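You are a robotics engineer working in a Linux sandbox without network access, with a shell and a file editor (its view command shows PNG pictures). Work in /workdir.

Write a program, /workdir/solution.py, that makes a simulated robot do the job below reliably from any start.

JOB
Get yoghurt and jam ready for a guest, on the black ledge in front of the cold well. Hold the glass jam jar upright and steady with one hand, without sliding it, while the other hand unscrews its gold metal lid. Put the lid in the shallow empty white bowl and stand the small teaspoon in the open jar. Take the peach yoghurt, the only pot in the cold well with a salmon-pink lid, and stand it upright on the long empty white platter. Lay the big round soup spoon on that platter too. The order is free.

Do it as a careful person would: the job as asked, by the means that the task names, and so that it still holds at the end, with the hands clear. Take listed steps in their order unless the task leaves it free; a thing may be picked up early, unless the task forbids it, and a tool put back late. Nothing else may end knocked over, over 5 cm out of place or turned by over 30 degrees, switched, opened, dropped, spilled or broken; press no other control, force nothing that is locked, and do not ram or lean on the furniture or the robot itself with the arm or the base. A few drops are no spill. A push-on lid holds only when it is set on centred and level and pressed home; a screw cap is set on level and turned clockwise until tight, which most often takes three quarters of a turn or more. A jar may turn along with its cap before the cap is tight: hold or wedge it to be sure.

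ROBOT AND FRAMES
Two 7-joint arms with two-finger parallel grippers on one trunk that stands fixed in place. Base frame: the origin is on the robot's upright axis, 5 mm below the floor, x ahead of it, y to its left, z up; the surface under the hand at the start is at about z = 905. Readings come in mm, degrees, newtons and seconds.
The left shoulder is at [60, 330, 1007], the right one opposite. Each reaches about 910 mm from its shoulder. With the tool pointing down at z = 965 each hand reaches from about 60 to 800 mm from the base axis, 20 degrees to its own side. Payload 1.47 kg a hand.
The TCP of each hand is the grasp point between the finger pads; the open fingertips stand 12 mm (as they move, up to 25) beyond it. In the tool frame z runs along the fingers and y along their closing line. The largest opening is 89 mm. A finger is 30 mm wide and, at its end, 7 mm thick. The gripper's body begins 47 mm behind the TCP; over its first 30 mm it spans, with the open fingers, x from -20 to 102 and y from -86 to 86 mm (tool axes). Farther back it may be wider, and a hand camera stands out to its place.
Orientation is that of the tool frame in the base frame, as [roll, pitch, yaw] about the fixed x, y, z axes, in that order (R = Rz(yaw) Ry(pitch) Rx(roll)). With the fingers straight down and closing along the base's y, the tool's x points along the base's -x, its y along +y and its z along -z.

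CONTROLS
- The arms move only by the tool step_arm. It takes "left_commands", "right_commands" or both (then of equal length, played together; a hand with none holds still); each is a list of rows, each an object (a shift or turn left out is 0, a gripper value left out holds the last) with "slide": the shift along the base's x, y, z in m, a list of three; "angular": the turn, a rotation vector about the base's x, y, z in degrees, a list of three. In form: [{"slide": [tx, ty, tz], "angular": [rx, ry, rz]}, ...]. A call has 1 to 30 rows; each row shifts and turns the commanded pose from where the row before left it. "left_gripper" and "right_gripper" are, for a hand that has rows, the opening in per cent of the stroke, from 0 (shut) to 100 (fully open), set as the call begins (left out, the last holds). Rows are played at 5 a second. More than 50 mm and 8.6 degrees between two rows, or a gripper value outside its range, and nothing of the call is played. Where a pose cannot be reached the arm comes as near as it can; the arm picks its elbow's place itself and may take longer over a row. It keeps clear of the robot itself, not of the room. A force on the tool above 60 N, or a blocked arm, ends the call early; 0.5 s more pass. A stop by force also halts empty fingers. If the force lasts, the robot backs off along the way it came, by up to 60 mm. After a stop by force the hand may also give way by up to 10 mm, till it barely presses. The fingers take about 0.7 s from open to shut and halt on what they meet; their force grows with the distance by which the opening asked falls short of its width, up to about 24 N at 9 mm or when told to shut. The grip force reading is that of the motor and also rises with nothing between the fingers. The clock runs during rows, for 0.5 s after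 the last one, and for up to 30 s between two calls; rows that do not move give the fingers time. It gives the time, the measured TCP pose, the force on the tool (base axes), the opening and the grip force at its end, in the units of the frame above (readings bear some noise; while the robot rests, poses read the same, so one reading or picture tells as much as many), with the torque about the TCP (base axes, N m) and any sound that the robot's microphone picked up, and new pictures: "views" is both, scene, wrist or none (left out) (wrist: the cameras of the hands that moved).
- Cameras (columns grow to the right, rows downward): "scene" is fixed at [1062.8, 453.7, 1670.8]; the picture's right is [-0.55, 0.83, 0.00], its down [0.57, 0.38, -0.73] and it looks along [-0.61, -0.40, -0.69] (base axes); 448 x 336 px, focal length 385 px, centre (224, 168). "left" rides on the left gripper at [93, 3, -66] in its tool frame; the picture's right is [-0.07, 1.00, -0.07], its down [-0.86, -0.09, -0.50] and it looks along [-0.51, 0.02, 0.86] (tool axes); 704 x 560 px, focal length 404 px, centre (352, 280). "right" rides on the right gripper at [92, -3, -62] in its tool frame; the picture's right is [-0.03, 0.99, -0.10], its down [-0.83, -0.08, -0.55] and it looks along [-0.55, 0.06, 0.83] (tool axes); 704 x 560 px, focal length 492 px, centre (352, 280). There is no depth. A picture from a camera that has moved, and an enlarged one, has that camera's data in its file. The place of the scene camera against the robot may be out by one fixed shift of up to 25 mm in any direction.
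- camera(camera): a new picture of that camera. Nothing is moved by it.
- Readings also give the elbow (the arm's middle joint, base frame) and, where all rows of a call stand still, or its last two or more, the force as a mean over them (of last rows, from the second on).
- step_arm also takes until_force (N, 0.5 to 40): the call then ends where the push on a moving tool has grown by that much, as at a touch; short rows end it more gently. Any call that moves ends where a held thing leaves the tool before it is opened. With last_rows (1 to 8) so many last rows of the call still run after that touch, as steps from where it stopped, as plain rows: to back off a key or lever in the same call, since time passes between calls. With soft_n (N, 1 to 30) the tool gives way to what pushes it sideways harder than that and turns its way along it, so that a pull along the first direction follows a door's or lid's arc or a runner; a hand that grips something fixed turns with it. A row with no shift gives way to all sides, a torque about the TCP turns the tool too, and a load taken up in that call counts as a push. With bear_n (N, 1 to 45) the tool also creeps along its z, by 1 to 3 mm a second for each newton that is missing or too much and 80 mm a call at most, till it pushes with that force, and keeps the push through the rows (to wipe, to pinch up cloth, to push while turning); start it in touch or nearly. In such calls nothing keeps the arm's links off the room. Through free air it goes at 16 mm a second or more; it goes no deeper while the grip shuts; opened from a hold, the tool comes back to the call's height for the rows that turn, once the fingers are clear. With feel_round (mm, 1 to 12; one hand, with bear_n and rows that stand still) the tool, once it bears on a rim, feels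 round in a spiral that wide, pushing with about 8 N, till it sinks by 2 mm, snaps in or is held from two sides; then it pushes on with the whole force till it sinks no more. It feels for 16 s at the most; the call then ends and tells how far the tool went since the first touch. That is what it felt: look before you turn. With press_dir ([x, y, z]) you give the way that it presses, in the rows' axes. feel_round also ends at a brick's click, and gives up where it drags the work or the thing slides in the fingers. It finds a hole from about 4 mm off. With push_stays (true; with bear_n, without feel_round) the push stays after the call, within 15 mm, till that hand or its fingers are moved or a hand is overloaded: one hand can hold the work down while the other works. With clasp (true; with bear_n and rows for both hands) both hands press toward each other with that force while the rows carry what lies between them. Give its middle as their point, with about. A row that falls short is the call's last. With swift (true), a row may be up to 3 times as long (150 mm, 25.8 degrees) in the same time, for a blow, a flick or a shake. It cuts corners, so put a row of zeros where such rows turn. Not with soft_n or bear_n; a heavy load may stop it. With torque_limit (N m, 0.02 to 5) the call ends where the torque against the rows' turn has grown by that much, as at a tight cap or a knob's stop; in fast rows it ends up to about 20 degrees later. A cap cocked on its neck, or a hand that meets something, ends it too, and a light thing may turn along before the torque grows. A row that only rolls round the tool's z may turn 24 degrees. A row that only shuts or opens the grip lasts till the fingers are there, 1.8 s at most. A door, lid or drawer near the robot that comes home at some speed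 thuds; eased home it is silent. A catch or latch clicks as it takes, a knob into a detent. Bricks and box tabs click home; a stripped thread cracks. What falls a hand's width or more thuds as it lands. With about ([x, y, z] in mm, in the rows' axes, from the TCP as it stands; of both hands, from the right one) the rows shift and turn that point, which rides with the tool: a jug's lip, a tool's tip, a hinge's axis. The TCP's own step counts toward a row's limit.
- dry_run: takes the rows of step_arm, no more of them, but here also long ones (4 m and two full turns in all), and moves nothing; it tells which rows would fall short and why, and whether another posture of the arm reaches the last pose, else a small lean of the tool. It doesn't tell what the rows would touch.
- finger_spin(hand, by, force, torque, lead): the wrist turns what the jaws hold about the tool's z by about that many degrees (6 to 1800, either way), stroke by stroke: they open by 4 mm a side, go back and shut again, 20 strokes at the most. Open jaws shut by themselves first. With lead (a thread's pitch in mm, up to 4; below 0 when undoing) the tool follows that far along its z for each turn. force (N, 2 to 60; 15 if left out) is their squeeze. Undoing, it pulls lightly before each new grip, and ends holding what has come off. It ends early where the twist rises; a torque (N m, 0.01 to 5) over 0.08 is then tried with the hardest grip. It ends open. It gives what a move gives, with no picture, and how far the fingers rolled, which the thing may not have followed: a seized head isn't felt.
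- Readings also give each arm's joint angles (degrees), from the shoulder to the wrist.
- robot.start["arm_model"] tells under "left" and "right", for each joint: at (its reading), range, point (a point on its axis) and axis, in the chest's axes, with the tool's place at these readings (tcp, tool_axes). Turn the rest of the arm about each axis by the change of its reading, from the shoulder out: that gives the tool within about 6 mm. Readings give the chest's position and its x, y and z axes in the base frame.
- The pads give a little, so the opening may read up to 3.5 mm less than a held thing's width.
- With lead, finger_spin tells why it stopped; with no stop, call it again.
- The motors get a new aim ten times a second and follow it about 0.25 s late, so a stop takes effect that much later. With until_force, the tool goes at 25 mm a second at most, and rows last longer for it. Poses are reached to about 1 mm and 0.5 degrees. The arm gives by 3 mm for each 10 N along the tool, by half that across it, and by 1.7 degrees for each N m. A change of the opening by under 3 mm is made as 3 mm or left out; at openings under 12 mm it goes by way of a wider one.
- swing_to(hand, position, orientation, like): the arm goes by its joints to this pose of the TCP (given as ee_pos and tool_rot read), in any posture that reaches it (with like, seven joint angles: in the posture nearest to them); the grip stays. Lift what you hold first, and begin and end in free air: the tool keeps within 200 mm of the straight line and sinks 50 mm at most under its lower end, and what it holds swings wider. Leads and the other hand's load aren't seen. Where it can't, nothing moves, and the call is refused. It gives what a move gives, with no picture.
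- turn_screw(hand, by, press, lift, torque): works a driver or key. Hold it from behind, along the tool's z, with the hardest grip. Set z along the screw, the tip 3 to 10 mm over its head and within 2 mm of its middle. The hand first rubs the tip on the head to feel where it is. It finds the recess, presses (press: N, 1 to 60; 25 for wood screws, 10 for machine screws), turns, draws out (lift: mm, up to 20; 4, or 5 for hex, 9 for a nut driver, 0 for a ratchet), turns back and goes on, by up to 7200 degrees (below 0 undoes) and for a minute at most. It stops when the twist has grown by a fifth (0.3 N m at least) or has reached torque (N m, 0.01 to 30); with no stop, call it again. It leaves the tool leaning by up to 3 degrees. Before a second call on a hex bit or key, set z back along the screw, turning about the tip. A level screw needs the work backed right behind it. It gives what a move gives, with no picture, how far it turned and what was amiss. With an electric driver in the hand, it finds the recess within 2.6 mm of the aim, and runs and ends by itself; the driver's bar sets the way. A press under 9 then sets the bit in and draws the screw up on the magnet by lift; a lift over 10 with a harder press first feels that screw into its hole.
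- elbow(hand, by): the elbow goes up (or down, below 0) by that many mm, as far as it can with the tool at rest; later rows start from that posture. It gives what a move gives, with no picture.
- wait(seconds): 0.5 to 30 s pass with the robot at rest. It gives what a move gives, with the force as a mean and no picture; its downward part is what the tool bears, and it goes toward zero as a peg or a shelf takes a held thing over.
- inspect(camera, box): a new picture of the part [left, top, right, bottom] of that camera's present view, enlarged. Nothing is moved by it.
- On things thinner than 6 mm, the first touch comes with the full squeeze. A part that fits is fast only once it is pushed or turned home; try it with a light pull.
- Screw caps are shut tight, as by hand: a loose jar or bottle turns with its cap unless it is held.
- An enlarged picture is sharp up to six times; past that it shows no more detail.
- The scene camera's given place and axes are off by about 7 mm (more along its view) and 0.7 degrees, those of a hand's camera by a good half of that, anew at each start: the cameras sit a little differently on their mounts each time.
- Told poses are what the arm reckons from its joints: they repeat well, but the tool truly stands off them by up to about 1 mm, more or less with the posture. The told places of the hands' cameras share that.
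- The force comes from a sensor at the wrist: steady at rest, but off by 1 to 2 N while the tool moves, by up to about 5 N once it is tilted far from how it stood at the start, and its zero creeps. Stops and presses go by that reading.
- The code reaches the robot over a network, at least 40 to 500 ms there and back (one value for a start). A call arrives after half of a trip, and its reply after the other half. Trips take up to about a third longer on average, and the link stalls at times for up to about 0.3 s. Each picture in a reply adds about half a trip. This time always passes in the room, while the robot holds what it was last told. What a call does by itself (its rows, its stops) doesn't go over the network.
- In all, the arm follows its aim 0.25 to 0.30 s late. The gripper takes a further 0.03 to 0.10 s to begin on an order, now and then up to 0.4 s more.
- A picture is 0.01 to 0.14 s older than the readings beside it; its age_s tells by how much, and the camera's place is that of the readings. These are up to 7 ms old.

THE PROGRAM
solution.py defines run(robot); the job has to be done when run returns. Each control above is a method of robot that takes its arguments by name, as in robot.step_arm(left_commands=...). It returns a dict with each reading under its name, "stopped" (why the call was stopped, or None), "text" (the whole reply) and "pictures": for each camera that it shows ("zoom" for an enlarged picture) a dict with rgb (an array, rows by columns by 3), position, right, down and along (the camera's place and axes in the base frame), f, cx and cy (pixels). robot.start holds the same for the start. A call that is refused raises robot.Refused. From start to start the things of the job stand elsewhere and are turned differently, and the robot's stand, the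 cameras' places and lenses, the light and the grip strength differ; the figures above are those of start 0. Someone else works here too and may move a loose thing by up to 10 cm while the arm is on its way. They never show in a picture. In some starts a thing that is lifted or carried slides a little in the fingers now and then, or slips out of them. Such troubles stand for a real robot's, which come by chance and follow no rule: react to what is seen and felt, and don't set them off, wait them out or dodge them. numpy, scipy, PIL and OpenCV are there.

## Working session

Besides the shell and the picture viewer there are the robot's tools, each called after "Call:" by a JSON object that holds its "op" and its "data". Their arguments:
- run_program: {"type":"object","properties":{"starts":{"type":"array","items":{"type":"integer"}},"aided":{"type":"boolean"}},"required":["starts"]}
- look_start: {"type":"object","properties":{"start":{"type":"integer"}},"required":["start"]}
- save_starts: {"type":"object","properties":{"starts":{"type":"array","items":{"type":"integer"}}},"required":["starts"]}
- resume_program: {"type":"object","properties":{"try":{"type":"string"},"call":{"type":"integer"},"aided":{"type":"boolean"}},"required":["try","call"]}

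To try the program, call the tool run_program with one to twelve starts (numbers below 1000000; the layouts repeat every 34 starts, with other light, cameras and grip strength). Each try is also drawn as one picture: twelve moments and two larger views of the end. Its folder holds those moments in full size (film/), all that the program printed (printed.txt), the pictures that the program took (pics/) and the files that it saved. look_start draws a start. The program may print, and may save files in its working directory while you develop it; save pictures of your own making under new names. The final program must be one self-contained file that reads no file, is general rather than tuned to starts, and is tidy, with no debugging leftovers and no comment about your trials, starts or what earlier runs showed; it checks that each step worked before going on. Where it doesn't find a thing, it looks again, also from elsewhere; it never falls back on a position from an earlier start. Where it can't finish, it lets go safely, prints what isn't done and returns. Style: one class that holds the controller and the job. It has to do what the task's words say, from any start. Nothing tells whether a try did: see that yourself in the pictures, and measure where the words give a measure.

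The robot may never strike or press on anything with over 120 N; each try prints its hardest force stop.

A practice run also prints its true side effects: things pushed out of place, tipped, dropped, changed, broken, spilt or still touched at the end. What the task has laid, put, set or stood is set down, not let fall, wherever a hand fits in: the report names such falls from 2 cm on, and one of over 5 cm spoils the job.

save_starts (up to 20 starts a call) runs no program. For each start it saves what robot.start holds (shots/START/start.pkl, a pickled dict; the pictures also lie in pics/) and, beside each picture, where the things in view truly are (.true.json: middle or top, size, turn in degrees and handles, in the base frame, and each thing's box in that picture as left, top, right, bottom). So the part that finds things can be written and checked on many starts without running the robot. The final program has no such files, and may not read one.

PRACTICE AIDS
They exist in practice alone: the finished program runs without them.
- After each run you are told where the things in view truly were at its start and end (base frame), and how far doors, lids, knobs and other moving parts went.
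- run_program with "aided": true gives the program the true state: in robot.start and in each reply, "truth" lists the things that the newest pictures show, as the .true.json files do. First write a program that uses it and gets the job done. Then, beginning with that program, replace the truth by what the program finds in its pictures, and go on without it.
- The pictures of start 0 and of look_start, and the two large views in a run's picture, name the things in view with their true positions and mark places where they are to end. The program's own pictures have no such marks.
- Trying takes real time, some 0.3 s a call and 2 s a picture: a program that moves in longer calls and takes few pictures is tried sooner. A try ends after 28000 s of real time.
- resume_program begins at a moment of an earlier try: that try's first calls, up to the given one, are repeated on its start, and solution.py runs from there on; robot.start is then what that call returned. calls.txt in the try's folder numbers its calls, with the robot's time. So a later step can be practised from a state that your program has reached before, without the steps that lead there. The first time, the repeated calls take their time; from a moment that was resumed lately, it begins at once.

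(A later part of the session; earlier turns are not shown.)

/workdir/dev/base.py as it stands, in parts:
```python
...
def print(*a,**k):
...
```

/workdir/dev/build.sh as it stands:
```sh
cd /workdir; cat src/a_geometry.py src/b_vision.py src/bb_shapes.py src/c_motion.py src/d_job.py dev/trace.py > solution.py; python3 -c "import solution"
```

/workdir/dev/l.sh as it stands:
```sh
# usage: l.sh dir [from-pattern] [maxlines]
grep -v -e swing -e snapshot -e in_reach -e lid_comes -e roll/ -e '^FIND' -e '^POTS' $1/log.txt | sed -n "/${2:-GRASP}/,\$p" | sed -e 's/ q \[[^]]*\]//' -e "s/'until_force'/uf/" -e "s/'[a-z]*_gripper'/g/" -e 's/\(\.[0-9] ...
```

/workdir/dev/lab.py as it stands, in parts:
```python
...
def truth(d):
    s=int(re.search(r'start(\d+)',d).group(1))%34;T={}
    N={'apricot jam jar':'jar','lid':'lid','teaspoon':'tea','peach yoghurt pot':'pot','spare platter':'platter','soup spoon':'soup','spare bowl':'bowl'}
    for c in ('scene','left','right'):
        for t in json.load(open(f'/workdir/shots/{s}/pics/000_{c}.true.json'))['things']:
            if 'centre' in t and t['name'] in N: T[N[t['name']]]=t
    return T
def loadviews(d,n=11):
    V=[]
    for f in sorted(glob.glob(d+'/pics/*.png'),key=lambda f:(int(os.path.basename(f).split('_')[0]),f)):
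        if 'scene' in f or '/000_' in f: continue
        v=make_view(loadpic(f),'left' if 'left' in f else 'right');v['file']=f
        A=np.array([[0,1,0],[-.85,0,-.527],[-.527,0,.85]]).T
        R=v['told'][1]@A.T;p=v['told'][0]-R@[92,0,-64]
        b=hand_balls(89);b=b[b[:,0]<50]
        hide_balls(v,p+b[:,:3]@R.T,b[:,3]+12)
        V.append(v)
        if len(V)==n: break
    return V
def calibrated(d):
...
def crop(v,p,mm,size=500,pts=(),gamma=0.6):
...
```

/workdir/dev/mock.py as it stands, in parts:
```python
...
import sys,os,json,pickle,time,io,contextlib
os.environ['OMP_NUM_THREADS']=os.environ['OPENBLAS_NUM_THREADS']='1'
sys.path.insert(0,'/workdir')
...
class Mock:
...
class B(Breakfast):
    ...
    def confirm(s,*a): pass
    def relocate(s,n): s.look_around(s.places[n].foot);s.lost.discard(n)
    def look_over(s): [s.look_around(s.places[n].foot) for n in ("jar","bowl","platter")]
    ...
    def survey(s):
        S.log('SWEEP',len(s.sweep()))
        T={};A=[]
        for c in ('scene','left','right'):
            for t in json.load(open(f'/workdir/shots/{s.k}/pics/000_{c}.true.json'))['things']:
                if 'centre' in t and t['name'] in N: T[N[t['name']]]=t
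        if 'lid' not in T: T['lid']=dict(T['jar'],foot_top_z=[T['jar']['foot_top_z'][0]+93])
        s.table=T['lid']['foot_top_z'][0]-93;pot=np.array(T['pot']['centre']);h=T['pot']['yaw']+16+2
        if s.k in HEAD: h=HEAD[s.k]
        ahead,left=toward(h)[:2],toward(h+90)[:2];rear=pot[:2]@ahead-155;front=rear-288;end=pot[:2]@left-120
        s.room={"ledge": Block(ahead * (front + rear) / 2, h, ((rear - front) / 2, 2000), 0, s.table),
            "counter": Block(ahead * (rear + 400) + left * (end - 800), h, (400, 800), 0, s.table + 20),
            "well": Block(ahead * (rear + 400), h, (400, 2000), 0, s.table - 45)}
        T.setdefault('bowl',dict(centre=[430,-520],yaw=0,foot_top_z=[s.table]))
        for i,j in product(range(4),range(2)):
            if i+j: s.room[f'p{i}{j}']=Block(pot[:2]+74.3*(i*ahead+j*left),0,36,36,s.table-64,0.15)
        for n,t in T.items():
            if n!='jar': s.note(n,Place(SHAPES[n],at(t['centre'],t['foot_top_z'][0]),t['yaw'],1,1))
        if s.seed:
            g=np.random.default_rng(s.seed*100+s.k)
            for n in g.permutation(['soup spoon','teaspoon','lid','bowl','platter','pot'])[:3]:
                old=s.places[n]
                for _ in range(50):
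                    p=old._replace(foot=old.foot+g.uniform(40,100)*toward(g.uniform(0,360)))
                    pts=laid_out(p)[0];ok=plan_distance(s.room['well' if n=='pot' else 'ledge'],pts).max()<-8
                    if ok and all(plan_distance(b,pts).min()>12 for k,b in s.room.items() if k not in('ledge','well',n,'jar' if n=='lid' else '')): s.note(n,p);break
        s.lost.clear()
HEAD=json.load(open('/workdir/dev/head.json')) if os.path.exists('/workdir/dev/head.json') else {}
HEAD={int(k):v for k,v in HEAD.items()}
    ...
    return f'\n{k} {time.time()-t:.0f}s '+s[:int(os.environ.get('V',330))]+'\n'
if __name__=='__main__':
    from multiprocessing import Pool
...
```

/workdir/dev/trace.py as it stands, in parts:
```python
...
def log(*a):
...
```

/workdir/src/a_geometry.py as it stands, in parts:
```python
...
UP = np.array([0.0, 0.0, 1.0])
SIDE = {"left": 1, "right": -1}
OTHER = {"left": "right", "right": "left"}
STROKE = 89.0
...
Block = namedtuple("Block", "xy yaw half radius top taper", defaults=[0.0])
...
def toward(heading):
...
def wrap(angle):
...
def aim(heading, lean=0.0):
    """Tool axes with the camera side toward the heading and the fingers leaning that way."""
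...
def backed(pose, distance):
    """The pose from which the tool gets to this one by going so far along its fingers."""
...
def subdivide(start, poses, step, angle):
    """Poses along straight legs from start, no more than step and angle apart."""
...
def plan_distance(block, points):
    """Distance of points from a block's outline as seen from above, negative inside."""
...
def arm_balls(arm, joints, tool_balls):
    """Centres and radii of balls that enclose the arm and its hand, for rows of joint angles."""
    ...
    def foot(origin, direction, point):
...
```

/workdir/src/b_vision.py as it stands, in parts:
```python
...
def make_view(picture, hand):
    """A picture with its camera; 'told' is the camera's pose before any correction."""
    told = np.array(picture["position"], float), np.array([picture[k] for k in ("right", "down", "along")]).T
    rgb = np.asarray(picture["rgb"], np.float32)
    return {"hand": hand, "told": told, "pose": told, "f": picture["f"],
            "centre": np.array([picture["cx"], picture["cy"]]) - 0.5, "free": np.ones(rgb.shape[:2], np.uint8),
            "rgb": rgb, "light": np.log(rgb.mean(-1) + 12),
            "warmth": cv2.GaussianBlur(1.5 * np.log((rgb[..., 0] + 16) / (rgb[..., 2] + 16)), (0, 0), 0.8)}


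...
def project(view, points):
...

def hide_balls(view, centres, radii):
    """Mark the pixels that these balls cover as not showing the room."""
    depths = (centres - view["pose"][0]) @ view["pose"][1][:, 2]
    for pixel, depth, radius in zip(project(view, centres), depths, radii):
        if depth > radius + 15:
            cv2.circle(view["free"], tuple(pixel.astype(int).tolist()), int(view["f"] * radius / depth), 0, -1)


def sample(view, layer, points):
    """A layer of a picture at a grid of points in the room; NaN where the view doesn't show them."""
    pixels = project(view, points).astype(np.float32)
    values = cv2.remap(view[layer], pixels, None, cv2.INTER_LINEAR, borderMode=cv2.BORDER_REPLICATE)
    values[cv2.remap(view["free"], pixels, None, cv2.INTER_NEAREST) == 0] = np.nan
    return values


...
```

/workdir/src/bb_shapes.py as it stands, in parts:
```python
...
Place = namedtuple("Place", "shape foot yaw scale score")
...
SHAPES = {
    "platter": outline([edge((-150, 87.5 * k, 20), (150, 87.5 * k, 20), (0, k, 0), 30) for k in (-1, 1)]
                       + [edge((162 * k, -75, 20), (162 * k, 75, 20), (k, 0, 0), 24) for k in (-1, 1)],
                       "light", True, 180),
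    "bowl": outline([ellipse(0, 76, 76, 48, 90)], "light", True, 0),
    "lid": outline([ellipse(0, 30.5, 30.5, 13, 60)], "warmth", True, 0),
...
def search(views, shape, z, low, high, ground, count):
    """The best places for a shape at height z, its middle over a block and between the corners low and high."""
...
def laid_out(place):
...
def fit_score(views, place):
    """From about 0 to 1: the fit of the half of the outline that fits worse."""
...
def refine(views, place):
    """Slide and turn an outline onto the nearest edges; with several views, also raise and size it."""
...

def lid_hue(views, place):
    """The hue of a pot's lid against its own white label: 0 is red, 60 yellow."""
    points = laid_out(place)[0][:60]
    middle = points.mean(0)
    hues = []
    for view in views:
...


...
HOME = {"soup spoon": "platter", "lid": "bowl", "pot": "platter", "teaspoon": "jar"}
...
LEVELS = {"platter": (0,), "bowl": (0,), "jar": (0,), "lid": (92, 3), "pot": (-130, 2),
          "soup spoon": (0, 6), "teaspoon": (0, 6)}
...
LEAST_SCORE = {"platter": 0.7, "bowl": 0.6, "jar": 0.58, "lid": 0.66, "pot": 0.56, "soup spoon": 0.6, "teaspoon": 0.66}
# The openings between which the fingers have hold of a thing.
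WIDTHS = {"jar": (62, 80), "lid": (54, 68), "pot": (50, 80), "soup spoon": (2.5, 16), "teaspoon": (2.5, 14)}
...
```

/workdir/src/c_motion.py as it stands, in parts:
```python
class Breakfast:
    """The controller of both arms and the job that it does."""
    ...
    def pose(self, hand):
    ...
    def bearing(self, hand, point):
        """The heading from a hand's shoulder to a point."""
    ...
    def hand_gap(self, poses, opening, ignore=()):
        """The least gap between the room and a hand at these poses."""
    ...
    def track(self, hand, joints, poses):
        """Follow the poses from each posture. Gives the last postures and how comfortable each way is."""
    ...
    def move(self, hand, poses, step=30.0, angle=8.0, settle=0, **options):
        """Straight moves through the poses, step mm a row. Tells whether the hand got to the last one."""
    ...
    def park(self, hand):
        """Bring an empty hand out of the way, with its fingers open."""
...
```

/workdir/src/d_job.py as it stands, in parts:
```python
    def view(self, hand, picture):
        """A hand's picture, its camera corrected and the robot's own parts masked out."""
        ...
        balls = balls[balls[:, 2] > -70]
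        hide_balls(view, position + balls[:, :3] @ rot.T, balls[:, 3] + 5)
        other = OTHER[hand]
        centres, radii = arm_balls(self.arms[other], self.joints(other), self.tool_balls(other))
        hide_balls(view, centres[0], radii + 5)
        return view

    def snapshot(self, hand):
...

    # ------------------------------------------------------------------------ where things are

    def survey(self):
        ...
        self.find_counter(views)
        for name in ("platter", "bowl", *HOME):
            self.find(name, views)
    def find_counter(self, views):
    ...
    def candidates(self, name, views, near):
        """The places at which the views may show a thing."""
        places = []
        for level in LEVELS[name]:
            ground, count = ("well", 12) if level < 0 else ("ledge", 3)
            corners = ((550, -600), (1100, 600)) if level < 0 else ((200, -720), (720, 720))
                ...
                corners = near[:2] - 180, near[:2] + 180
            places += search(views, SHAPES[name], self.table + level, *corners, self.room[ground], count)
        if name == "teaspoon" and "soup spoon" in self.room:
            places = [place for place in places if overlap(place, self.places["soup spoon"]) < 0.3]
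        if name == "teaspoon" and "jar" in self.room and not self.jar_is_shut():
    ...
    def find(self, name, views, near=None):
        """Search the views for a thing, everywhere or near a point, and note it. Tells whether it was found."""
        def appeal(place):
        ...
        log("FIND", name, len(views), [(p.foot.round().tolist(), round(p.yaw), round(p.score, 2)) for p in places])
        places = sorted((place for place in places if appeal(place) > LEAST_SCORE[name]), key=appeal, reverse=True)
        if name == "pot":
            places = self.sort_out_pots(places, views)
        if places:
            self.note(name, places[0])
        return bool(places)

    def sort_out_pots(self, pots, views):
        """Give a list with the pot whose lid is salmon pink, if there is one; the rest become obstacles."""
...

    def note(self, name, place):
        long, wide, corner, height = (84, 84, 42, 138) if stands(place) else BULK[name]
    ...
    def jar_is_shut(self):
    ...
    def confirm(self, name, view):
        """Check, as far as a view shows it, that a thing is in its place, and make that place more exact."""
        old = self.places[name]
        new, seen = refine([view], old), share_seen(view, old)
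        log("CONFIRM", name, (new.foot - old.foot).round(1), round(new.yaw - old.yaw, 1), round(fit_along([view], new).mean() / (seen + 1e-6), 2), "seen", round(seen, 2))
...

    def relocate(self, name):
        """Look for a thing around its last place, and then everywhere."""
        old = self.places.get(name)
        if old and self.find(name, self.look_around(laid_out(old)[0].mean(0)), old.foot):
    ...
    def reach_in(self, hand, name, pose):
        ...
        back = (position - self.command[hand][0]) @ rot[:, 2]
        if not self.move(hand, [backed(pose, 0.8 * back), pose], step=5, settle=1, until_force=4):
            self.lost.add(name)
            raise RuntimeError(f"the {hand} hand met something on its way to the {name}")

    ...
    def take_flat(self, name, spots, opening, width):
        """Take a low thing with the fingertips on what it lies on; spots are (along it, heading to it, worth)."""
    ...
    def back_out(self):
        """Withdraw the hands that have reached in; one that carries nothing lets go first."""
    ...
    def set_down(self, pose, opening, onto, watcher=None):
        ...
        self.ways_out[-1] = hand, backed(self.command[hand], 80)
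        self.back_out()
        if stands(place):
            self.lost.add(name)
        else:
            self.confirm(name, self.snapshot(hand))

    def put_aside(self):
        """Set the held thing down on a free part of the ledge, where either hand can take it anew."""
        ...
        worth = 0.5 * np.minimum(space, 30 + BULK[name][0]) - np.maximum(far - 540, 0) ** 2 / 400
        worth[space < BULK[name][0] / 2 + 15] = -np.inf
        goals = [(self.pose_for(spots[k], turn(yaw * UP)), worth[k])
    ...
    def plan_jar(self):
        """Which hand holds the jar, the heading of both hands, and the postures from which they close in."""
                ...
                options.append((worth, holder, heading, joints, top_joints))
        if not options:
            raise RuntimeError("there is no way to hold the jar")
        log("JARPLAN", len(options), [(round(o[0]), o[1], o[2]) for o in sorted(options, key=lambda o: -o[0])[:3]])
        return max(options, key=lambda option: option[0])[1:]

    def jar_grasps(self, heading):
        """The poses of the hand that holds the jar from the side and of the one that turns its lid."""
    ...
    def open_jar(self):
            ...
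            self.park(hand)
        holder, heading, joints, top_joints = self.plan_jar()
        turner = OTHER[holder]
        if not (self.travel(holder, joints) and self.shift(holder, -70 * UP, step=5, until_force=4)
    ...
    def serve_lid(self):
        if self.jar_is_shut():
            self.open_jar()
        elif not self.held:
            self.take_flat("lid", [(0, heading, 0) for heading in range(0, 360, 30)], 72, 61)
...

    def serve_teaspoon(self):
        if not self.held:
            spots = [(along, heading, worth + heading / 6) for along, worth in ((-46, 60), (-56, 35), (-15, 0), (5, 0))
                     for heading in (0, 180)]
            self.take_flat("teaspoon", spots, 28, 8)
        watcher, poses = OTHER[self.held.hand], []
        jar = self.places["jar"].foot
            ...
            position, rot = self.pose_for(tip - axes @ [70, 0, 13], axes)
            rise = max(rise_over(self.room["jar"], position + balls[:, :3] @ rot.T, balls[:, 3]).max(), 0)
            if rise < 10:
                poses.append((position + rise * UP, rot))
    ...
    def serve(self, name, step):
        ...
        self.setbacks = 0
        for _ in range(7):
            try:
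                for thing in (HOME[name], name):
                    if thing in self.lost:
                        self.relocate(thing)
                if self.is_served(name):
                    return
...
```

```bash
cd /workdir && grep -e '^POTS' -e COUNTER -e '^CAL' runs/016_start21/log.txt | cut -c1-420; grep -n 'TRUE jar' runs/016_start33/log.txt | head; W=170 sh dev/l.sh runs/016_start33 'JARPLAN' 24
```

```text
CAL 909.4388464050031 430 {'left': array([-0.06919999, -2.69233801,  3.48087604,  0.26866144, -0.14800935,
COUNTER 5.25 332 618 -364
POTS [([867.0, -167.0, 779.0], 0.75, 33.0), ([942.0, -164.0, 778.0], 0.73, 32.0), ([790.0, -97.0, 779.0], 0.71, 26.0), ([938.0, -91.0, 779.0], 0.6, 33.0)]
1:      TRUE jar [370, 109, 949] -79.0 0 [897.0, 1000.0] 
416:      TRUE jar [373, 104, 949] -73.0 0 [897.0, 1001.0] 
JARPLAN 35 [(120,'right',12),(119,'left',30),(119,'right',6)]
70 open_jar/shift/move r 14 {uf: 4} t 136.5 [294.6,93.3,962.1] [-178,-80,10] F [-0.2,0.6,-0.3] w 88.8 0.1   
CONFIRM lid [-1.2 -1.3 -0. ] -0.0 0.94 seen 1.0
NOTE lid [371.1 109.1 988.6] -0.0 0.98 0.89
NOTE jar [371.1 109.1 896.8] -0.0 0.98 0.89
75 open_jar/reach_in/move r 16 {uf: 4} t 145.2 [365.7,107.9,948.2] [-178,-80,10] F [-0.5,0.4,0.0] w 88.8 0.0   
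CONFIRM lid [-0.2 -0.1 -0. ] -0.0 0.86 seen 0.33
78 open_jar/close_on/grip r 1 {g: 0.0} t 148.3 [365.4,107.9,948.2] [-178,-80,10] F [-0.2,0.1,0.6] w 71.6 26.8   
79 open_jar/reach_in/move l 11 {uf: 4} t 151.2 [371.2,109.1,1008.7] [-180,0,12] F [0.3,-0.7,-0.1] w 88.8 0.2   
80 open_jar/unscrew/grip l 1 {g: 82.02} t 152.3 [371.2,109.1,1008.8] [-180,0,12] F [0.4,-0.6,0.0] w 72.9 0.0   
81 open_jar/unscrew/move l 7  t 154.3 [371.0,108.7,1009.7] [-180,0,-28] F [0.3,-0.5,-0.3] w 72.9 0.1   
82 unscrew/close_on/grip l 1 {g: 0.0} t 155.9 [371.4,109.1,1010.1] [-180,0,-28] F [0.1,0.1,2.1] w 60.5 26.8   
83 open_jar/unscrew/move l 7  t 158.0 [371.3,109.5,1009.9] [-180,0,-21] F [0.9,-0.1,2.6] w 60.5 26.5   
      TRUE lid [370,109,997] -72.0 0 [990.0,1004.0] 
84 open_jar/unscrew/move l 11  t 160.9 [371.0,109.3,1010.7] [-180,0,52] F [0.6,2.3,2.1] w 60.5 26.6   
      TRUE lid [370,108,998] 1.0 0 [991.0,1005.0] 
85 open_jar/unscrew/move l 6  t 162.7 [370.7,109.4,1011.5] [-180,0,52] F [1.1,2.1,-4.1] w 60.5 26.5   
86 open_jar/unscrew/move l 2  t 163.8 [371.2,109.4,1010.6] [-180,0,52] F [0.0,1.2,0.5] w 60.5 27.0   
87 open_jar/unscrew/grip l 1 {g: 82.02} t 164.9 [371.0,109.3,1009.9] [-180,0,52] F [0.3,-0.5,-0.3] w 73.2 0.1   
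88 open_jar/unscrew/move l 13  t 168.1 [371.0,108.9,1009.9] [-180,0,-28] F [0.2,-0.3,-0.2] w 73.2 0.0   
89 unscrew/close_on/grip l 1 {g: 0.0} t 169.7 [371.1,109.0,1010.0] [-180,0,-28] F [0.5,-0.4,0.0] w 60.5 26.6   
90 open_jar/unscrew/move l 7  t 171.8 [371.1,109.1,1010.1] [-180,0,-20] F [0.2,-0.3,0.0] w 60.5 27.0   
      TRUE lid [370,109,998] 9.0 0 [991.0,1005.0] 
91 open_jar/unscrew/move l 11  t 174.6 [370.9,109.2,1010.7] [-180,0,52] F [0.8,2.5,-0.1] w 60.5 26.8   
```

```bash
cd /workdir && grep -m1 '^FIND pot' runs/016_start21/log.txt | sed 's/\.0//g; s/, /,/g' | cut -c1-520; cat > /tmp/v.py <<'EOF'
exec(open('/workdir/dev/lab.py').read())
d='runs/016_start21'
V,e,n,z=calibrated(d)
p=np.array([834,-141,840.])
ims=[]
for v in V:
    q=project(v,p)
    if 20<q[0]<680 and 20<q[1]<520: ims.append(crop(v,p,150,400,gamma=1))
print(len(ims))
cv2.imwrite('/tmp/a.png',np.hstack(ims[-4:]))
EOF
python3 /tmp/v.py
```

```text
FIND pot 11 [([867,-167,779],0,0.75),([942,-164,778],0,0.73),([790,-97,779],0,0.71),([938,-91,779],0,0.6),([793,-171,779],0,0.53),([1012,-87,779],0,0.52),([1023,184,778],0,0.43),([1022,159,776],0,0.41),([989,307,779],0,0.4),([979,-126,779],0,0.36),([1062,166,780],0,0.35),([903,-129,779],0,0.33),([577,-160,912],0,0.33)]
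5
```

View /tmp/a.png

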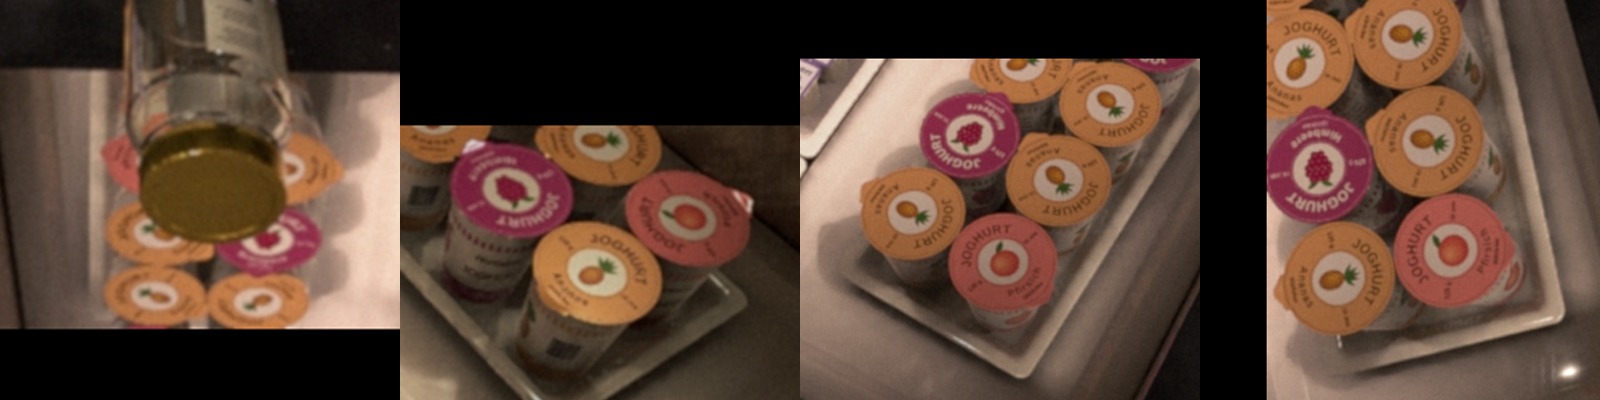

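```bash
cd /workdir && cat > /tmp/e4.py <<'EOF'
import sys; sys.path.insert(0,'/workdir/dev'); from ed import *
sub(B,'(rgb[..., 2] + 16))','(rgb[..., 1:].min(-1) + 16))')
cut(B,'def hide_balls(','def sample(','''def hide_balls(view, centres, radii):
    """The view without the pixels that these balls cover."""
    free, depths = view["free"].copy(), (centres - view["pose"][0]) @ view["pose"][1][:, 2]
    for pixel, depth, radius in zip(project(view, centres), depths, radii):
        if depth > radius + 15:
            cv2.circle(free, tuple(pixel.astype(int).tolist()), int(view["f"] * radius / depth), 0, -1)
    return dict(view, free=free)


''')
sub(D,'''        hide_balls(view, position + balls[:, :3] @ rot.T, balls[:, 3] + 5)''','''        view = hide_balls(view, position + balls[:, :3] @ rot.T, balls[:, 3] + 5)''')
sub(D,'''        hide_balls(view, centres[0], radii + 5)
        return view
''','''        return hide_balls(view, centres[0], radii + 5)

    def past_jar(self, views, name):
        """The views without the parts in which the jar may hide this thing."""
        if name in ("jar", "lid") or "jar" not in self.room:
            return views
        return [hide_balls(view, self.places["jar"].foot + np.outer([25, 55, 85], UP), [38] * 3) for view in views]
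''')
sub(D,'''        places = []
        for level in LEVELS[name]:
            ground, count''','''        places, clear = [], self.past_jar(views, name)
        for level in LEVELS[name]:
            ground, count''')
sub(D,'places += search(views, SHAPES','places += search(clear, SHAPES')
sub(D,'''        if name == "teaspoon" and "soup spoon" in self.room:
''','''        if name == "pot":
            places = self.sort_out_pots(places, clear)
        if name == "teaspoon" and "soup spoon" in self.room:
''')
sub(D,'''        places = sorted((place for place in places if appeal(place) > LEAST_SCORE[name]), key=appeal, reverse=True)
        if name == "pot":
            places = self.sort_out_pots(places, views)
        if places:
            self.note(name, places[0])
''','''        places = [place for place in places if appeal(place) > LEAST_SCORE[name]]
        if places:
            self.note(name, max(places, key=appeal))
''')
cut(D,'    def sort_out_pots','    def note(','''    def sort_out_pots(self, places, views):
        """Give the pots whose lid is salmon pink; the other pots become obstacles."""
        pink = []
        for place in places:
            clear = [view for view in views if fit_score([view], place) > 0.6]
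            if len(clear) < 2:
                continue
            pot = refine(clear, place)
            log("POTS", pot.foot.round(), round(pot.score, 2), [round(lid_hue(view, pot)) for view in clear])
            if SALMON[0] < np.median([lid_hue(view, pot) for view in clear]) < SALMON[1]:
                pink.append(pot)
            else:
                radius = 35.5 * pot.scale
                self.room[f"pot at {pot.foot.round()}"] = Block(pot.foot[:2], 0, radius, radius, pot.foot[2] + 66, 0.15)
        return pink

''')
cut(BB,'def lid_hue(','# ------','''def lid_hue(view, place):
    """The hue of a pot's lid against its own white label: 0 is red, 60 yellow."""
    points = laid_out(place)[0][:60]
    middle = points.mean(0)
    coloured, white = (np.nanmedian(sample(view, "rgb", middle + np.multiply.outer(rings, points - middle)), (0, 1))
                       for rings in ([0.57, 0.9], [0.4, 0.43]))
    red, green, blue = coloured / (white + 1)
    return np.degrees(np.arctan2(0.866 * (green - blue), red - (green + blue) / 2))


''')
sub(BB,'''# The openings between''','''# The hues between which a lid is salmon pink.
SALMON = (-8, 21)
# The openings between''')
sub(D,'for name in ("platter", "bowl", *HOME):','for name in ("lid", "platter", "bowl", "pot", "soup spoon", "teaspoon"):')
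sub(D,'''        old = self.places[name]
        new, seen =''','''        old, (view,) = self.places[name], self.past_jar([view], name)
        new, seen =''')
EOF
python3 /tmp/e4.py && sh dev/build.sh && sed -i 's/        hide_balls(v,p+b/        v=hide_balls(v,p+b/' dev/lab.py && cat > dev/resurvey.py <<'EOF'
"""Redo the survey's finding on saved runs."""
import os,sys
os.environ['OMP_NUM_THREADS']=os.environ['OPENBLAS_NUM_THREADS']='1'
exec(open('/workdir/dev/lab.py').read())
sys.path.insert(0,'/workdir');import solution as S
def one(d):
    L=[];S.log=lambda *a:L.append(a)
    V,e,n,z=calibrated(d);b=S.Breakfast.__new__(S.Breakfast);b.table=z;b.places={};b.lost=set();b.find_counter(V)
    for name in NAMES: b.find(name,V)
    T=truth(d);o=[d[5:]]
    for x in L:
        if x[0]=='POTS' and os.environ.get('HUE'): o.append(('*' if np.linalg.norm(x[1][:2]-T['pot']['centre'][:2])<15 else '')+','.join(map(str,x[3])))
        if x[0]=='FIND' and not os.environ.get('HUE'):
            t=T.get({'soup spoon':'soup','teaspoon':'tea'}.get(x[1],x[1]))
            c=t['centre'][:2] if t else b.places[x[1]].foot[:2]
            tr=[p[2] for p in x[3] if np.linalg.norm(np.subtract(p[0][:2],c))<12];fa=[p[2] for p in x[3] if np.linalg.norm(np.subtract(p[0][:2],c))>=12]
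            o.append(f'{x[1][:3]} {max(tr,default=0):.2f}/{max(fa,default=0):.2f}'.replace('0.','.'))
    return ' '.join(o)
NAMES=('lid','pot') if os.environ.get('HUE') else ("lid", "platter", "bowl", "pot", "soup spoon", "teaspoon")
if __name__=='__main__':
    from multiprocessing import Pool
    with Pool(2) as p:
        for l in p.imap(one,sys.argv[1:]): print(l,flush=True)
EOF
HUE=1 python3 dev/resurvey.py runs/006* runs/008* runs/009_start0 runs/009_start11 runs/012_start[345] runs/015_start[78] runs/016* 2>&1 | cut -c1-150
```

```text
006_start39 39,39 39,39,38,39,39 39,38 39,38,39,39 39,39 -13,-13 -13,-13,-13 *13,14,15,14
006_start42 40,41 40,40 *16,17 40,40 40,33 -8,-9
006_start61 37,37 37,37 26,37,37 -14,-16 37,37 *5,12,12 -14,-17 36,36
008_start1 38,38 38,38 37,38,38 38,38 *15,13,12 37,38 -14,-16 -14,-16
008_start2 37,37 38,37 38,37 37,37 -13,-14 *12,16 35,37 -12,-14
008_start6 36,37 37,37 -23,-24 35,35 *5,9,8
009_start0 39,42 39,41 *19,17 39,41 38,36,40 -6,-9
009_start11 35,36,33 -13,-20,-21 36,35,33 36,35,33 *7,7,7,7,7 -16,-20,-10 35,32 35,33
012_start3 38,38,37 39,38 39,38 *12,12 38,38 -14,-15
012_start4 39,38,37 38,38 39,38 -8,-13 *13,13 38,38 39,39 -12,-12
012_start5 41,41,40 41,40,40,40 41,40,40 41,40,40 41,40,41 -4,-10,-11 *16,18,16,17,17 -10,-8
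015_start7 35,34,35 36,35,35 35,35,35 -14,-18,-21 *9,7,8 35,35
015_start8 34,34 34,34 -18,-21,-22 34,34 34,34 34,34 *9,7,6,7,7 -21,-21
016_start12 34,38 -6,-12,-16 37,35,35 *12,11
016_start21 27,30,32 32,32 31,32 -32,-28 *1,1
016_start23 40,38,39 39,38,39 *15,14,13 38,38 -14,-15 39,38,39
016_start33 41,40 40,34,40,41 41,40 *18,17
```

```bash
cd /workdir && W=170 sh dev/l.sh runs/016_start33 'GRASP teaspoon' 50 | sed -n '9,42p'
```

```text
231 take_flat/feel_down/move l 17 {uf: 3} t 434.8 [463.1,43.7,923.6] [-180,0,-139] F [0.0,0.1,0.2] w 27.5 0.0  stopped in row 5 (left hand): the force on the tool changed
FELT teaspoon 2.9
232 take_flat/shift/move l 1  t 435.6 [463.1,43.6,923.6] [-180,0,-139] F [0.2,-0.2,-0.1] w 27.5 0.1   
CONFIRM teaspoon [ 0.1 -0.1 -0. ] -0.4 0.99 seen 0.3
235 take_flat/close_on/grip l 1 {g: 0.0} t 438.3 [463.2,43.6,923.8] [-180,0,-139] F [0.2,-0.2,0.3] w 9.2 27.1   
CONFIRM jar [0.2 1.1 0. ] 0.0 0.72 seen 1.0
NOTE jar [371.3 110.2 896.8] 0.0 0.98 0.72
CARRY teaspoon left 19 6 [ 375.  113. 1019.] -135 top 243
241 deliver/carry/move l 8  t 452.0 [463.0,43.6,976.0] [-180,0,-139] F [0.3,-0.2,-0.4] w 9.2 27.0   
      INHAND tea [ 1.6 -0.5 -1.9] tilt 0 0 w 9.2
      TRUE tea [497,73,957] 41.0 0 [950.0,964.0] [[482.0,60.0,957.0]]
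242 deliver/carry/move l 21  t 456.9 [375.3,112.3,1140.2] [180,-80,-135] F [-0.1,-0.4,-0.5] w 9.2 27.7   
      INHAND tea [ 0.8 -0.7 -2.3] tilt 80 80 w 9.2
      TRUE tea [368,105,1092] 45.0 80 [1022.0,1162.0] [[365.0,102.0,1111.0]]
CONFIRM jar [-0.1 -0.2  0. ] -0.0 0.71 seen 0.92
NOTE jar [371.2 110.  896.8] -0.0 0.98 0.62
245 set_down/feel_down/move l 1  t 459.1 [375.3,112.2,1140.2] [180,-80,-135] F [0.1,-0.3,-0.5] w 9.2 27.1   
246 set_down/feel_down/move l 20 {uf: 3} t 463.8 [375.5,112.5,1039.9] [180,-80,-135] F [0.0,-0.3,-0.5] w 9.2 27.1   
      INHAND tea [ 1.2 -0.7 -2.1] tilt 80 80 w 9.2
      TRUE tea [368,105,992] 45.0 80 [922.0,1062.0] [[365.0,102.0,1011.0]]
247 set_down/feel_down/move l 7 {uf: 3} t 465.9 [375.9,112.3,1022.8] [180,-80,-134] F [0.0,-0.4,-0.2] w 9.2 26.7   
      INHAND tea [ 1.3 -0.3 -2. ] tilt 80 80 w 9.2
      TRUE tea [368,105,975] 45.0 80 [905.0,1045.0] [[366.0,102.0,994.0]]
248 set_down/feel_down/move l 4 {uf: 3} t 467.4 [375.9,112.2,1019.2] [180,-80,-134] F [0.1,-0.3,-0.5] w 9.2 26.9   
      INHAND tea [ 0.9 -0.2 -2. ] tilt 80 80 w 9.2
      TRUE tea [368,105,971] 45.0 80 [901.0,1041.0] [[366.0,102.0,990.0]]
FELT jar 0.2
CONFIRM jar [-0.4 -0.1  0. ] 0.0 0.69 seen 0.49
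251 deliver/set_down/grip l 1 {g: 55.28} t 470.0 [376.0,112.6,1019.6] [180,-80,-135] F [0.0,0.1,1.2] w 49.1 0.1   
      TRUE jar [373,104,949] -73.0 0 [897.0,1001.0] 
      INHAND tea [-6.6 -3.2 -1.7] tilt 66 80 w 49.1
      TRUE tea [371,104,964] 51.0 66 [898.0,1031.0] [[366.0,97.0,982.0]]
NOTE teaspoon [371.2 110.  896.8] 225.6 1.0 0.0
252 set_down/back_out/move l 8  t 472.3 [430.6,169.0,1033.5] [179,-80,-134] F [-0.2,-0.6,-0.4] w 49.7 0.0   
```

```bash
cd /workdir && cat > /tmp/e5.py <<'EOF'
import sys; sys.path.insert(0,'/workdir/dev'); from ed import *
cut(D,'    def sort_out_pots','    def note(','''    def sort_out_pots(self, places, views):
        """Give a list with the one pot whose lid is salmon pink, if there is one; the others become obstacles."""
        pots, hues, pink = [], [], []
        for place in places:
            clear = [view for view in views if fit_score([view], place) > 0.6]
            if len(clear) > 1:
                pots.append(refine(clear, place))
                hues.append(np.median([lid_hue(view, pots[-1]) for view in clear]))
                log("POTS", pots[-1].foot.round(), round(pots[-1].score, 2), [round(lid_hue(view, pots[-1])) for view in clear])
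        hue = min(hues, key=lambda hue: abs(hue - SALMON), default=180)
        if abs(hue - SALMON) < 15 and sum(abs(other - hue) < 8 for other in hues) == 1:
            pink.append(pots.pop(hues.index(hue)))
        for pot in pots:
            radius = 35.5 * pot.scale
            self.room[f"pot at {pot.foot.round()}"] = Block(pot.foot[:2], 0, radius, radius, pot.foot[2] + 66, 0.15)
        return pink

''')
sub(BB,'''# The hues between which a lid is salmon pink.
SALMON = (-8, 21)
''','''# The hue of the peach yoghurt's lid.
SALMON = 10
''')
sub(D,'''balls[:, 3]).max(), 0)
            if rise < 10:''','''balls[:, 3] + 4).max(), 0)
            if rise < 13:''')
sub(D,'''        if not self.move(hand, [backed(pose, 0.8 * back), pose], step=5, settle=1, until_force=4):
''','''        self.move(hand, [backed(pose, 0.8 * back), pose], step=5, settle=1, until_force=4)
        if np.linalg.norm(self.pose(hand)[0] - position) > 4:
''')
s=open('/workdir/dev/mock.py').read()
s=s.replace('''        if s.seed:
''','''        if s.k in REAL:
            import re
            for l in open(REAL[s.k]+'/log.txt'):
                f=[float(v) for v in re.findall(r'-?\\d+\\.?\\d*',l)]
                if l.startswith('GRASP'): break
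                if l.startswith('CAL'): s.table=f[0]
                if l.startswith('COUNTER'):
                    h,front,rear,end=f;ahead,left=toward(h)[:2],toward(h+90)[:2]
                    s.room.update({"ledge": Block(ahead * (front + rear) / 2, h, ((rear - front) / 2, 2000), 0, s.table),
            "counter": Block(ahead * (rear + 400) + left * (end - 800), h, (400, 800), 0, s.table + 20),
            "well": Block(ahead * (rear + 400), h, (400, 2000), 0, s.table - 45)})
                if l.startswith('NOTE'):
                    n=l[5:l.index('[')-1];s.note(n,Place(SHAPES[n],np.array(f[:3]),*f[3:]))
        if s.seed:
''').replace('HEAD=json','''import glob
REAL={int(d.split('start')[1])%34:d for d in sorted(glob.glob('/workdir/runs/*start*')) if int(d.split('/')[-1][:3])>=12 and 'COUNTER' in open(d+'/log.txt').read()}
HEAD=json''',1)
open('/workdir/dev/mock.py','w').write(s)
EOF
python3 /tmp/e5.py && sh dev/build.sh && cat > dev/jardiag.py <<'EOF'
import sys;sys.path.insert(0,'/workdir/dev')
from mock import *
def diag(a):
    k,seed=a
    S.log=lambda *a:None
    b=B(Mock(k));b.k=k;b.seed=seed;b.sweep=lambda:[];b.survey();del b.room['soup spoon'];self=b
    for h in SIDE: b.park(h)
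    jar=b.places['jar'].foot;o=f'{k}/{seed} {jar[:2].round()}'
    for holder in SIDE:
        o+=' '+holder[0]+':'
        for heading in range(-180,180,6):
            turner = OTHER[holder]
            hold, on_lid = self.jar_grasps(heading)
            outside = backed(hold, 75)
            way_in = [(outside[0] + 70 * UP, hold[1]), outside, hold]
            strokes = [(on_lid[0] + 45 * UP, on_lid[1]), *((on_lid[0], aim(heading + k)) for k in (0, -40, 40))]
            gap = self.hand_gap(subdivide(way_in[0], way_in[1:], 15, 90), STROKE, ("jar", "lid", "ledge"))
            if abs(wrap(heading - self.bearing(holder, jar))) > 130: o+='.';continue
            if gap<4: o+='g';continue
            joints, merit = self.posture(holder, way_in)
            if joints is None: o+='h';continue
            top_joints, top_merit = self.posture(turner, strokes)
            if top_joints is None: o+='t';continue
            (mine, my_radii), (theirs, their_radii) = (
                arm_balls(self.arms[hand], [posture, *self.track(hand, posture, way)[0]], np.zeros((0, 4)))
                for hand, posture, way in ((holder, joints, way_in), (turner, top_joints, strokes[:2])))
            apart = min((cdist(a, b) - my_radii[:, None] - their_radii).min() for a, b in product(mine, theirs))
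            o+='a' if apart<=22 else '#'
    return o
if __name__=='__main__':
    from multiprocessing import Pool
    with Pool(2) as p:
        for l in p.imap(diag,eval(sys.argv[1])):
            if l.count('#')<int(sys.argv[2]): print(l,flush=True)
EOF
time python3 dev/jardiag.py "[(k,s) for s in (0,1,2) for k in range(34)]" 5
```

```text
8/0 [ 469. -285.] l:hhhhhhhhhggggggggggggg####gggggggghhhhhhggg................h r:..........ggggggggggggttttgggggggghhttthgggggggggtttt.......
20/0 [544. -41.] l:...hhhhhht###ggggg#ggggggggggggggggggggggggggg.............. r:..............gggghggggggggggggggggggggggggggggggggthhhhh...
25/0 [ 488. -280.] l:hhhhhhhhggggggggggg##hgggggggggggghhhgggggg................. r:..........gggggggggtttggggggggggggtttgggggggggggggggg.......
25/1 [ 488. -280.] l:ggggghhhggggggggggggggggggggggggggggggggggg................. r:..........ggggggggggggggggggggggggggggggggggggggggggg.......
7/2 [494. 142.] l:.....ggtttggggggggg###gggggggggggggggggggggggggg............ r:.................gghhhgggggggggggggggggggggggggggggggggggggg
8/2 [ 469. -285.] l:hhhhhhhhhggggggggggggg####gggggggghhhhhhhhh................h r:..........ggggggggggggttttgggggggghhtttthhhhhtttttttt.......
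25/2 [ 488. -280.] l:hhhhhgggggggggggggggggg####hhhhhhhhgggggggg................. r:..........gggggggggggggtttttthhhhhtgggggggggggggggttt.......
real	4m50.191s
user	9m12.410s
sys	0m0.660s
```

```bash
cd /workdir && grep -e '^POTS' -e COUNTER -e '^NOTE' runs/016_start23/log.txt | head -14 | sed 's/\.0\b//g; s/, /,/g'| cut -c1-300; python3 dev/jardiag.py "[(23,0),(7,0)]" 100; sed -n '/JARPLAN/,+8p' runs/016_start23/log.txt | cut -c1-220 | sed 's/, /,/g'
```

```text
COUNTER 3.25 334 624 -340
NOTE platter [485.9 446.1 899.6] 93.1 1.002 0.99
NOTE bowl [ 545.6 -265.7  898.4] 0 1 0.99
NOTE soup spoon [356.1 384.9 899.8] 261 0.992 0.9
NOTE lid [371.7 215.8 992.5] 0 0.991 0.98
NOTE jar [371.7 215.8 899.7] 0 0.991 0.98
POTS [([1011,-101,771],0.88,40),([863,-175,771],0.84,39),([938,-175,771],0.82,39),([789,-175,771],0.8,14),([789,-101,770],0.75,39),([937,-101,771],0.68,38),([1011,-175,771],0.6,-8),([365,203,898],0.59,62)]
NOTE pot [ 789.  -174.6  771.1] 0 1.01 0.8
NOTE teaspoon [423.4  43.8 899.3] 117.6 0.984 0.92
NOTE soup spoon [356.1 384.5 899.8] 261.1 0.992 0.86
NOTE soup spoon [356.5 384.4 899.8] 261.8 0.992 0.15
NOTE soup spoon [469.6 479.8 903.6] -101.7 0.992 0.15
NOTE soup spoon [469.3 478.8 903.6] -103.2 0.992 0.31
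NOTE lid [370.7 213.4 992.5] -0 0.991 0.9
23/0 [372. 216.] l:.....gggggggggg######h#hhhhhhhhhh#######aaaaagggg........... r:hh.................hhhhhhhhhhhhhhh###########ggggg######hhhh
7/0 [524. 191.] l:......ggggggggggggggggggggttttttttttggggggggggggg........... r:.................ggggggggghhhh######ggggggggggggggggggggghhh
JARPLAN 1 [(44,'left',-90)]
68 travel/<genexpr>/swing l 0  t 125.9 [371.2,295.5,1034.7] [-178,-80,-92] F [-0.5,-0.2,-0.7] w 88.8 0.1 q [-32,-6,-5,138,56,109,-141] off 2  
69 open_jar/shift/move l 14 {'until_force': 4} t 129.5 [371.6,296.3,964.5] [-179,-80,-91] F [-0.4,-0.2,-0.2] w 88.8 0.1 q [-31,3,-5,140,55,102,-150]   
70 travel/<genexpr>/swing r 0  t 132.5 [442.5,-171.8,1304.2] [-158,-18,-76] F [1.4,-1.1,0.3] w 88.8 0.1 q [-68,-46,46,82,31,99,64] off 2  
71 travel/<genexpr>/swing r 0  t 135.5 [371.7,215.7,1058.4] [180,0,-90] F [-0.2,-0.3,-0.1] w 88.8 0.1 q [-90,-59,90,48,66,110,128] off 0  
72 serve_lid/open_jar/snapshot r 0 {'seconds': 0.5} t 136.7 [371.9,215.6,1058.7] [180,0,-90] F [-0.2,-0.4,0.0] w 88.8 0.0 q [-90,-59,90,48,66,110,128]   
73 serve_lid/open_jar/snapshot camera {'camera': 'right'} 
CONFIRM lid [-1.  -2.4 -0. ] -0.0 0.93 seen 1.0
NOTE lid [370.7 213.4 992.5] -0.0 0.991 0.9
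```

```bash
cd /workdir && sed -i "s/            if gap<4: o+='g';continue/            if gap<4: o+='S' if self.hand_gap(subdivide(way_in[0], way_in[1:], 15, 90), STROKE, ('jar','lid','ledge','teaspoon'))>=4 and self.posture(holder, way_in)[0] is not None and self.posture(turner,strokes)[0] is not None else 'g';continue/" dev/jardiag.py && python3 dev/jardiag.py "[(8,0),(20,0),(25,0),(25,1),(7,2),(20,1)]" 100
```

```text
8/0 [ 469. -285.] l:hhhhhhhhhggggggggggggg####Sggggggghhhhhhggg................h r:..........ggggggggggggttttgggggggghhttthgggggggggtttt.......
20/0 [544. -41.] l:...hhhhhht###ggggg#SSSSSgSSSgggggggggggggggggg.............. r:..............gggghSSSSSSSSSgggggggggggggggggggggggthhhhh...
25/0 [ 488. -280.] l:hhhhhhhhggggggggggg##hSSSSSggggggghhhgggggg................. r:..........gggggggggtttggggggggggggtttgggggggggggggggg.......
25/1 [ 488. -280.] l:ggggghhhgggggggggggggggSSSSgggggggggggggggg................. r:..........ggggggggggggggggggggggggggggggggggggggggggg.......
7/2 [494. 142.] l:.....ggtttggggggggg###SSSSgSSSgggggggggggggggggg............ r:.................gghhhgggggggggggggggggggggggggggggggggggggg
20/1 [544. -41.] l:...hhhhhht###ggggg#SSSSSgSSSS#####gggggggghhhh.............. r:..............gggghSSSSSSSSSS#####ggggggggh#######tthhhhh...
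```

```bash
cd /workdir && cat > /tmp/e6.py <<'EOF'
import sys; sys.path.insert(0,'/workdir/dev'); from ed import *
sub(D,'''        for pot in pots:
            radius = 35.5 * pot.scale
            self.room[f"pot at {pot.foot.round()}"] = Block(pot.foot[:2], 0, radius, radius, pot.foot[2] + 66, 0.15)
''','''        for foot in (pot.foot for pot in pots if pot.foot[2] < self.table - 50):
            self.room[f"pot at {foot.round()}"] = Block(foot[:2], 0, 35.5, 35.5, foot[2] + 66, 0.15)
''')
sub(D,'''        if not options:
            raise RuntimeError("there is no way to hold the jar")
        log("JARPLAN", len(options), [(round(o[0]), o[1], o[2]) for o in sorted(options, key=lambda o: -o[0])[:3]])
        return max(options, key=lambda option: option[0])[1:]
''','''        log("JARPLAN", len(options), [(round(o[0]), o[1], o[2]) for o in sorted(options, key=lambda o: -o[0])[:3]] or [(0, "-", 0)])
        return max(options, key=lambda option: option[0])[1:] if options else None
''')
sub(D,'''        holder, heading, joints, top_joints = self.plan_jar()
''','''        plan = self.plan_jar()
        if plan is None:
            if "teaspoon" in self.room and plan_distance(self.room["jar"], self.places["teaspoon"].foot) < 220:
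                self.take_teaspoon()
            raise RuntimeError("there is no room yet to hold the jar")
        holder, heading, joints, top_joints = plan
''')
sub(D,'''    def serve_teaspoon(self):
        if not self.held:
            spots = [(along, heading, worth + heading / 6) for along, worth in ((-46, 60), (-56, 35), (-15, 0), (5, 0))
                     for heading in (0, 180)]
            self.take_flat("teaspoon", spots, 28, 8)
''','''    def take_teaspoon(self):
        self.locate("teaspoon")
        spots = [(along, heading, worth + heading / 6) for along, worth in ((-46, 60), (-56, 35), (-15, 0), (5, 0))
                 for heading in (0, 180)]
        self.take_flat("teaspoon", spots, 28, 8)

    def serve_teaspoon(self):
        if not self.held:
            self.take_teaspoon()
''')
sub(D,'''                for thing in (HOME[name], name):
                    if thing in self.lost:
                        self.relocate(thing)
''','''                if self.held and self.held.name != name:
                    self.put_aside()
                self.locate(HOME[name])
                self.locate(name)
''')
sub(D,'''    def relocate(self, name):
        """Look for a thing around its last place, and then everywhere."""
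''','''    def locate(self, name):
        """If a thing is lost, look for it around its last place, and then everywhere."""
        if name not in self.lost:
            return
''')
sub(D,'''        worth[space <''','''        if self.jar_is_shut():
            worth += np.minimum(plan_distance(self.room["jar"], spots), 240)
        worth[space <''')
sub(D,'''                self.back_out()
        if self.held:
''','''                self.back_out()
                if self.setbacks > 4:
                    break
        if self.held:
''')
sub(D,'for _ in range(7):','for _ in range(10):')
EOF
python3 /tmp/e6.py && sh dev/build.sh && sed -i 's/    def relocate(s,n): s.look_around(s.places\[n\].foot);s.lost.discard(n)/    def locate(s,n):\n        if n in s.lost: S.log("LOOKED",n,len(s.look_around(s.places[n].foot))) if n!="teaspoon" else 0;s.lost.discard(n)/' dev/mock.py && python3 dev/mock.py "[25,9]" 1
```

```text
25 16s sou:l h-90 l0 >24/3^69 J0:-0/0 tea:r h-86 l0 [PRINT there is no room yet to hold the jar] >225/2^82 J4:l-36/122 >37/3^148 pot:r h-18 l17 a3 d29 >23/3^138 tea:l h-90 l0 >17/8^240
 
9 24s sou:l h-94 l0 >21/3^69 J48:l-6/120 >19/4^148 pot:r h29 l0 a0 d29 >73/3^155 pot:l h-32 l0 a0 d29 >23/3^81 [PRINT no hand has a way to the teaspoon] [PRINT not done: the teaspoon hasn't been brought to the jar]
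 
```

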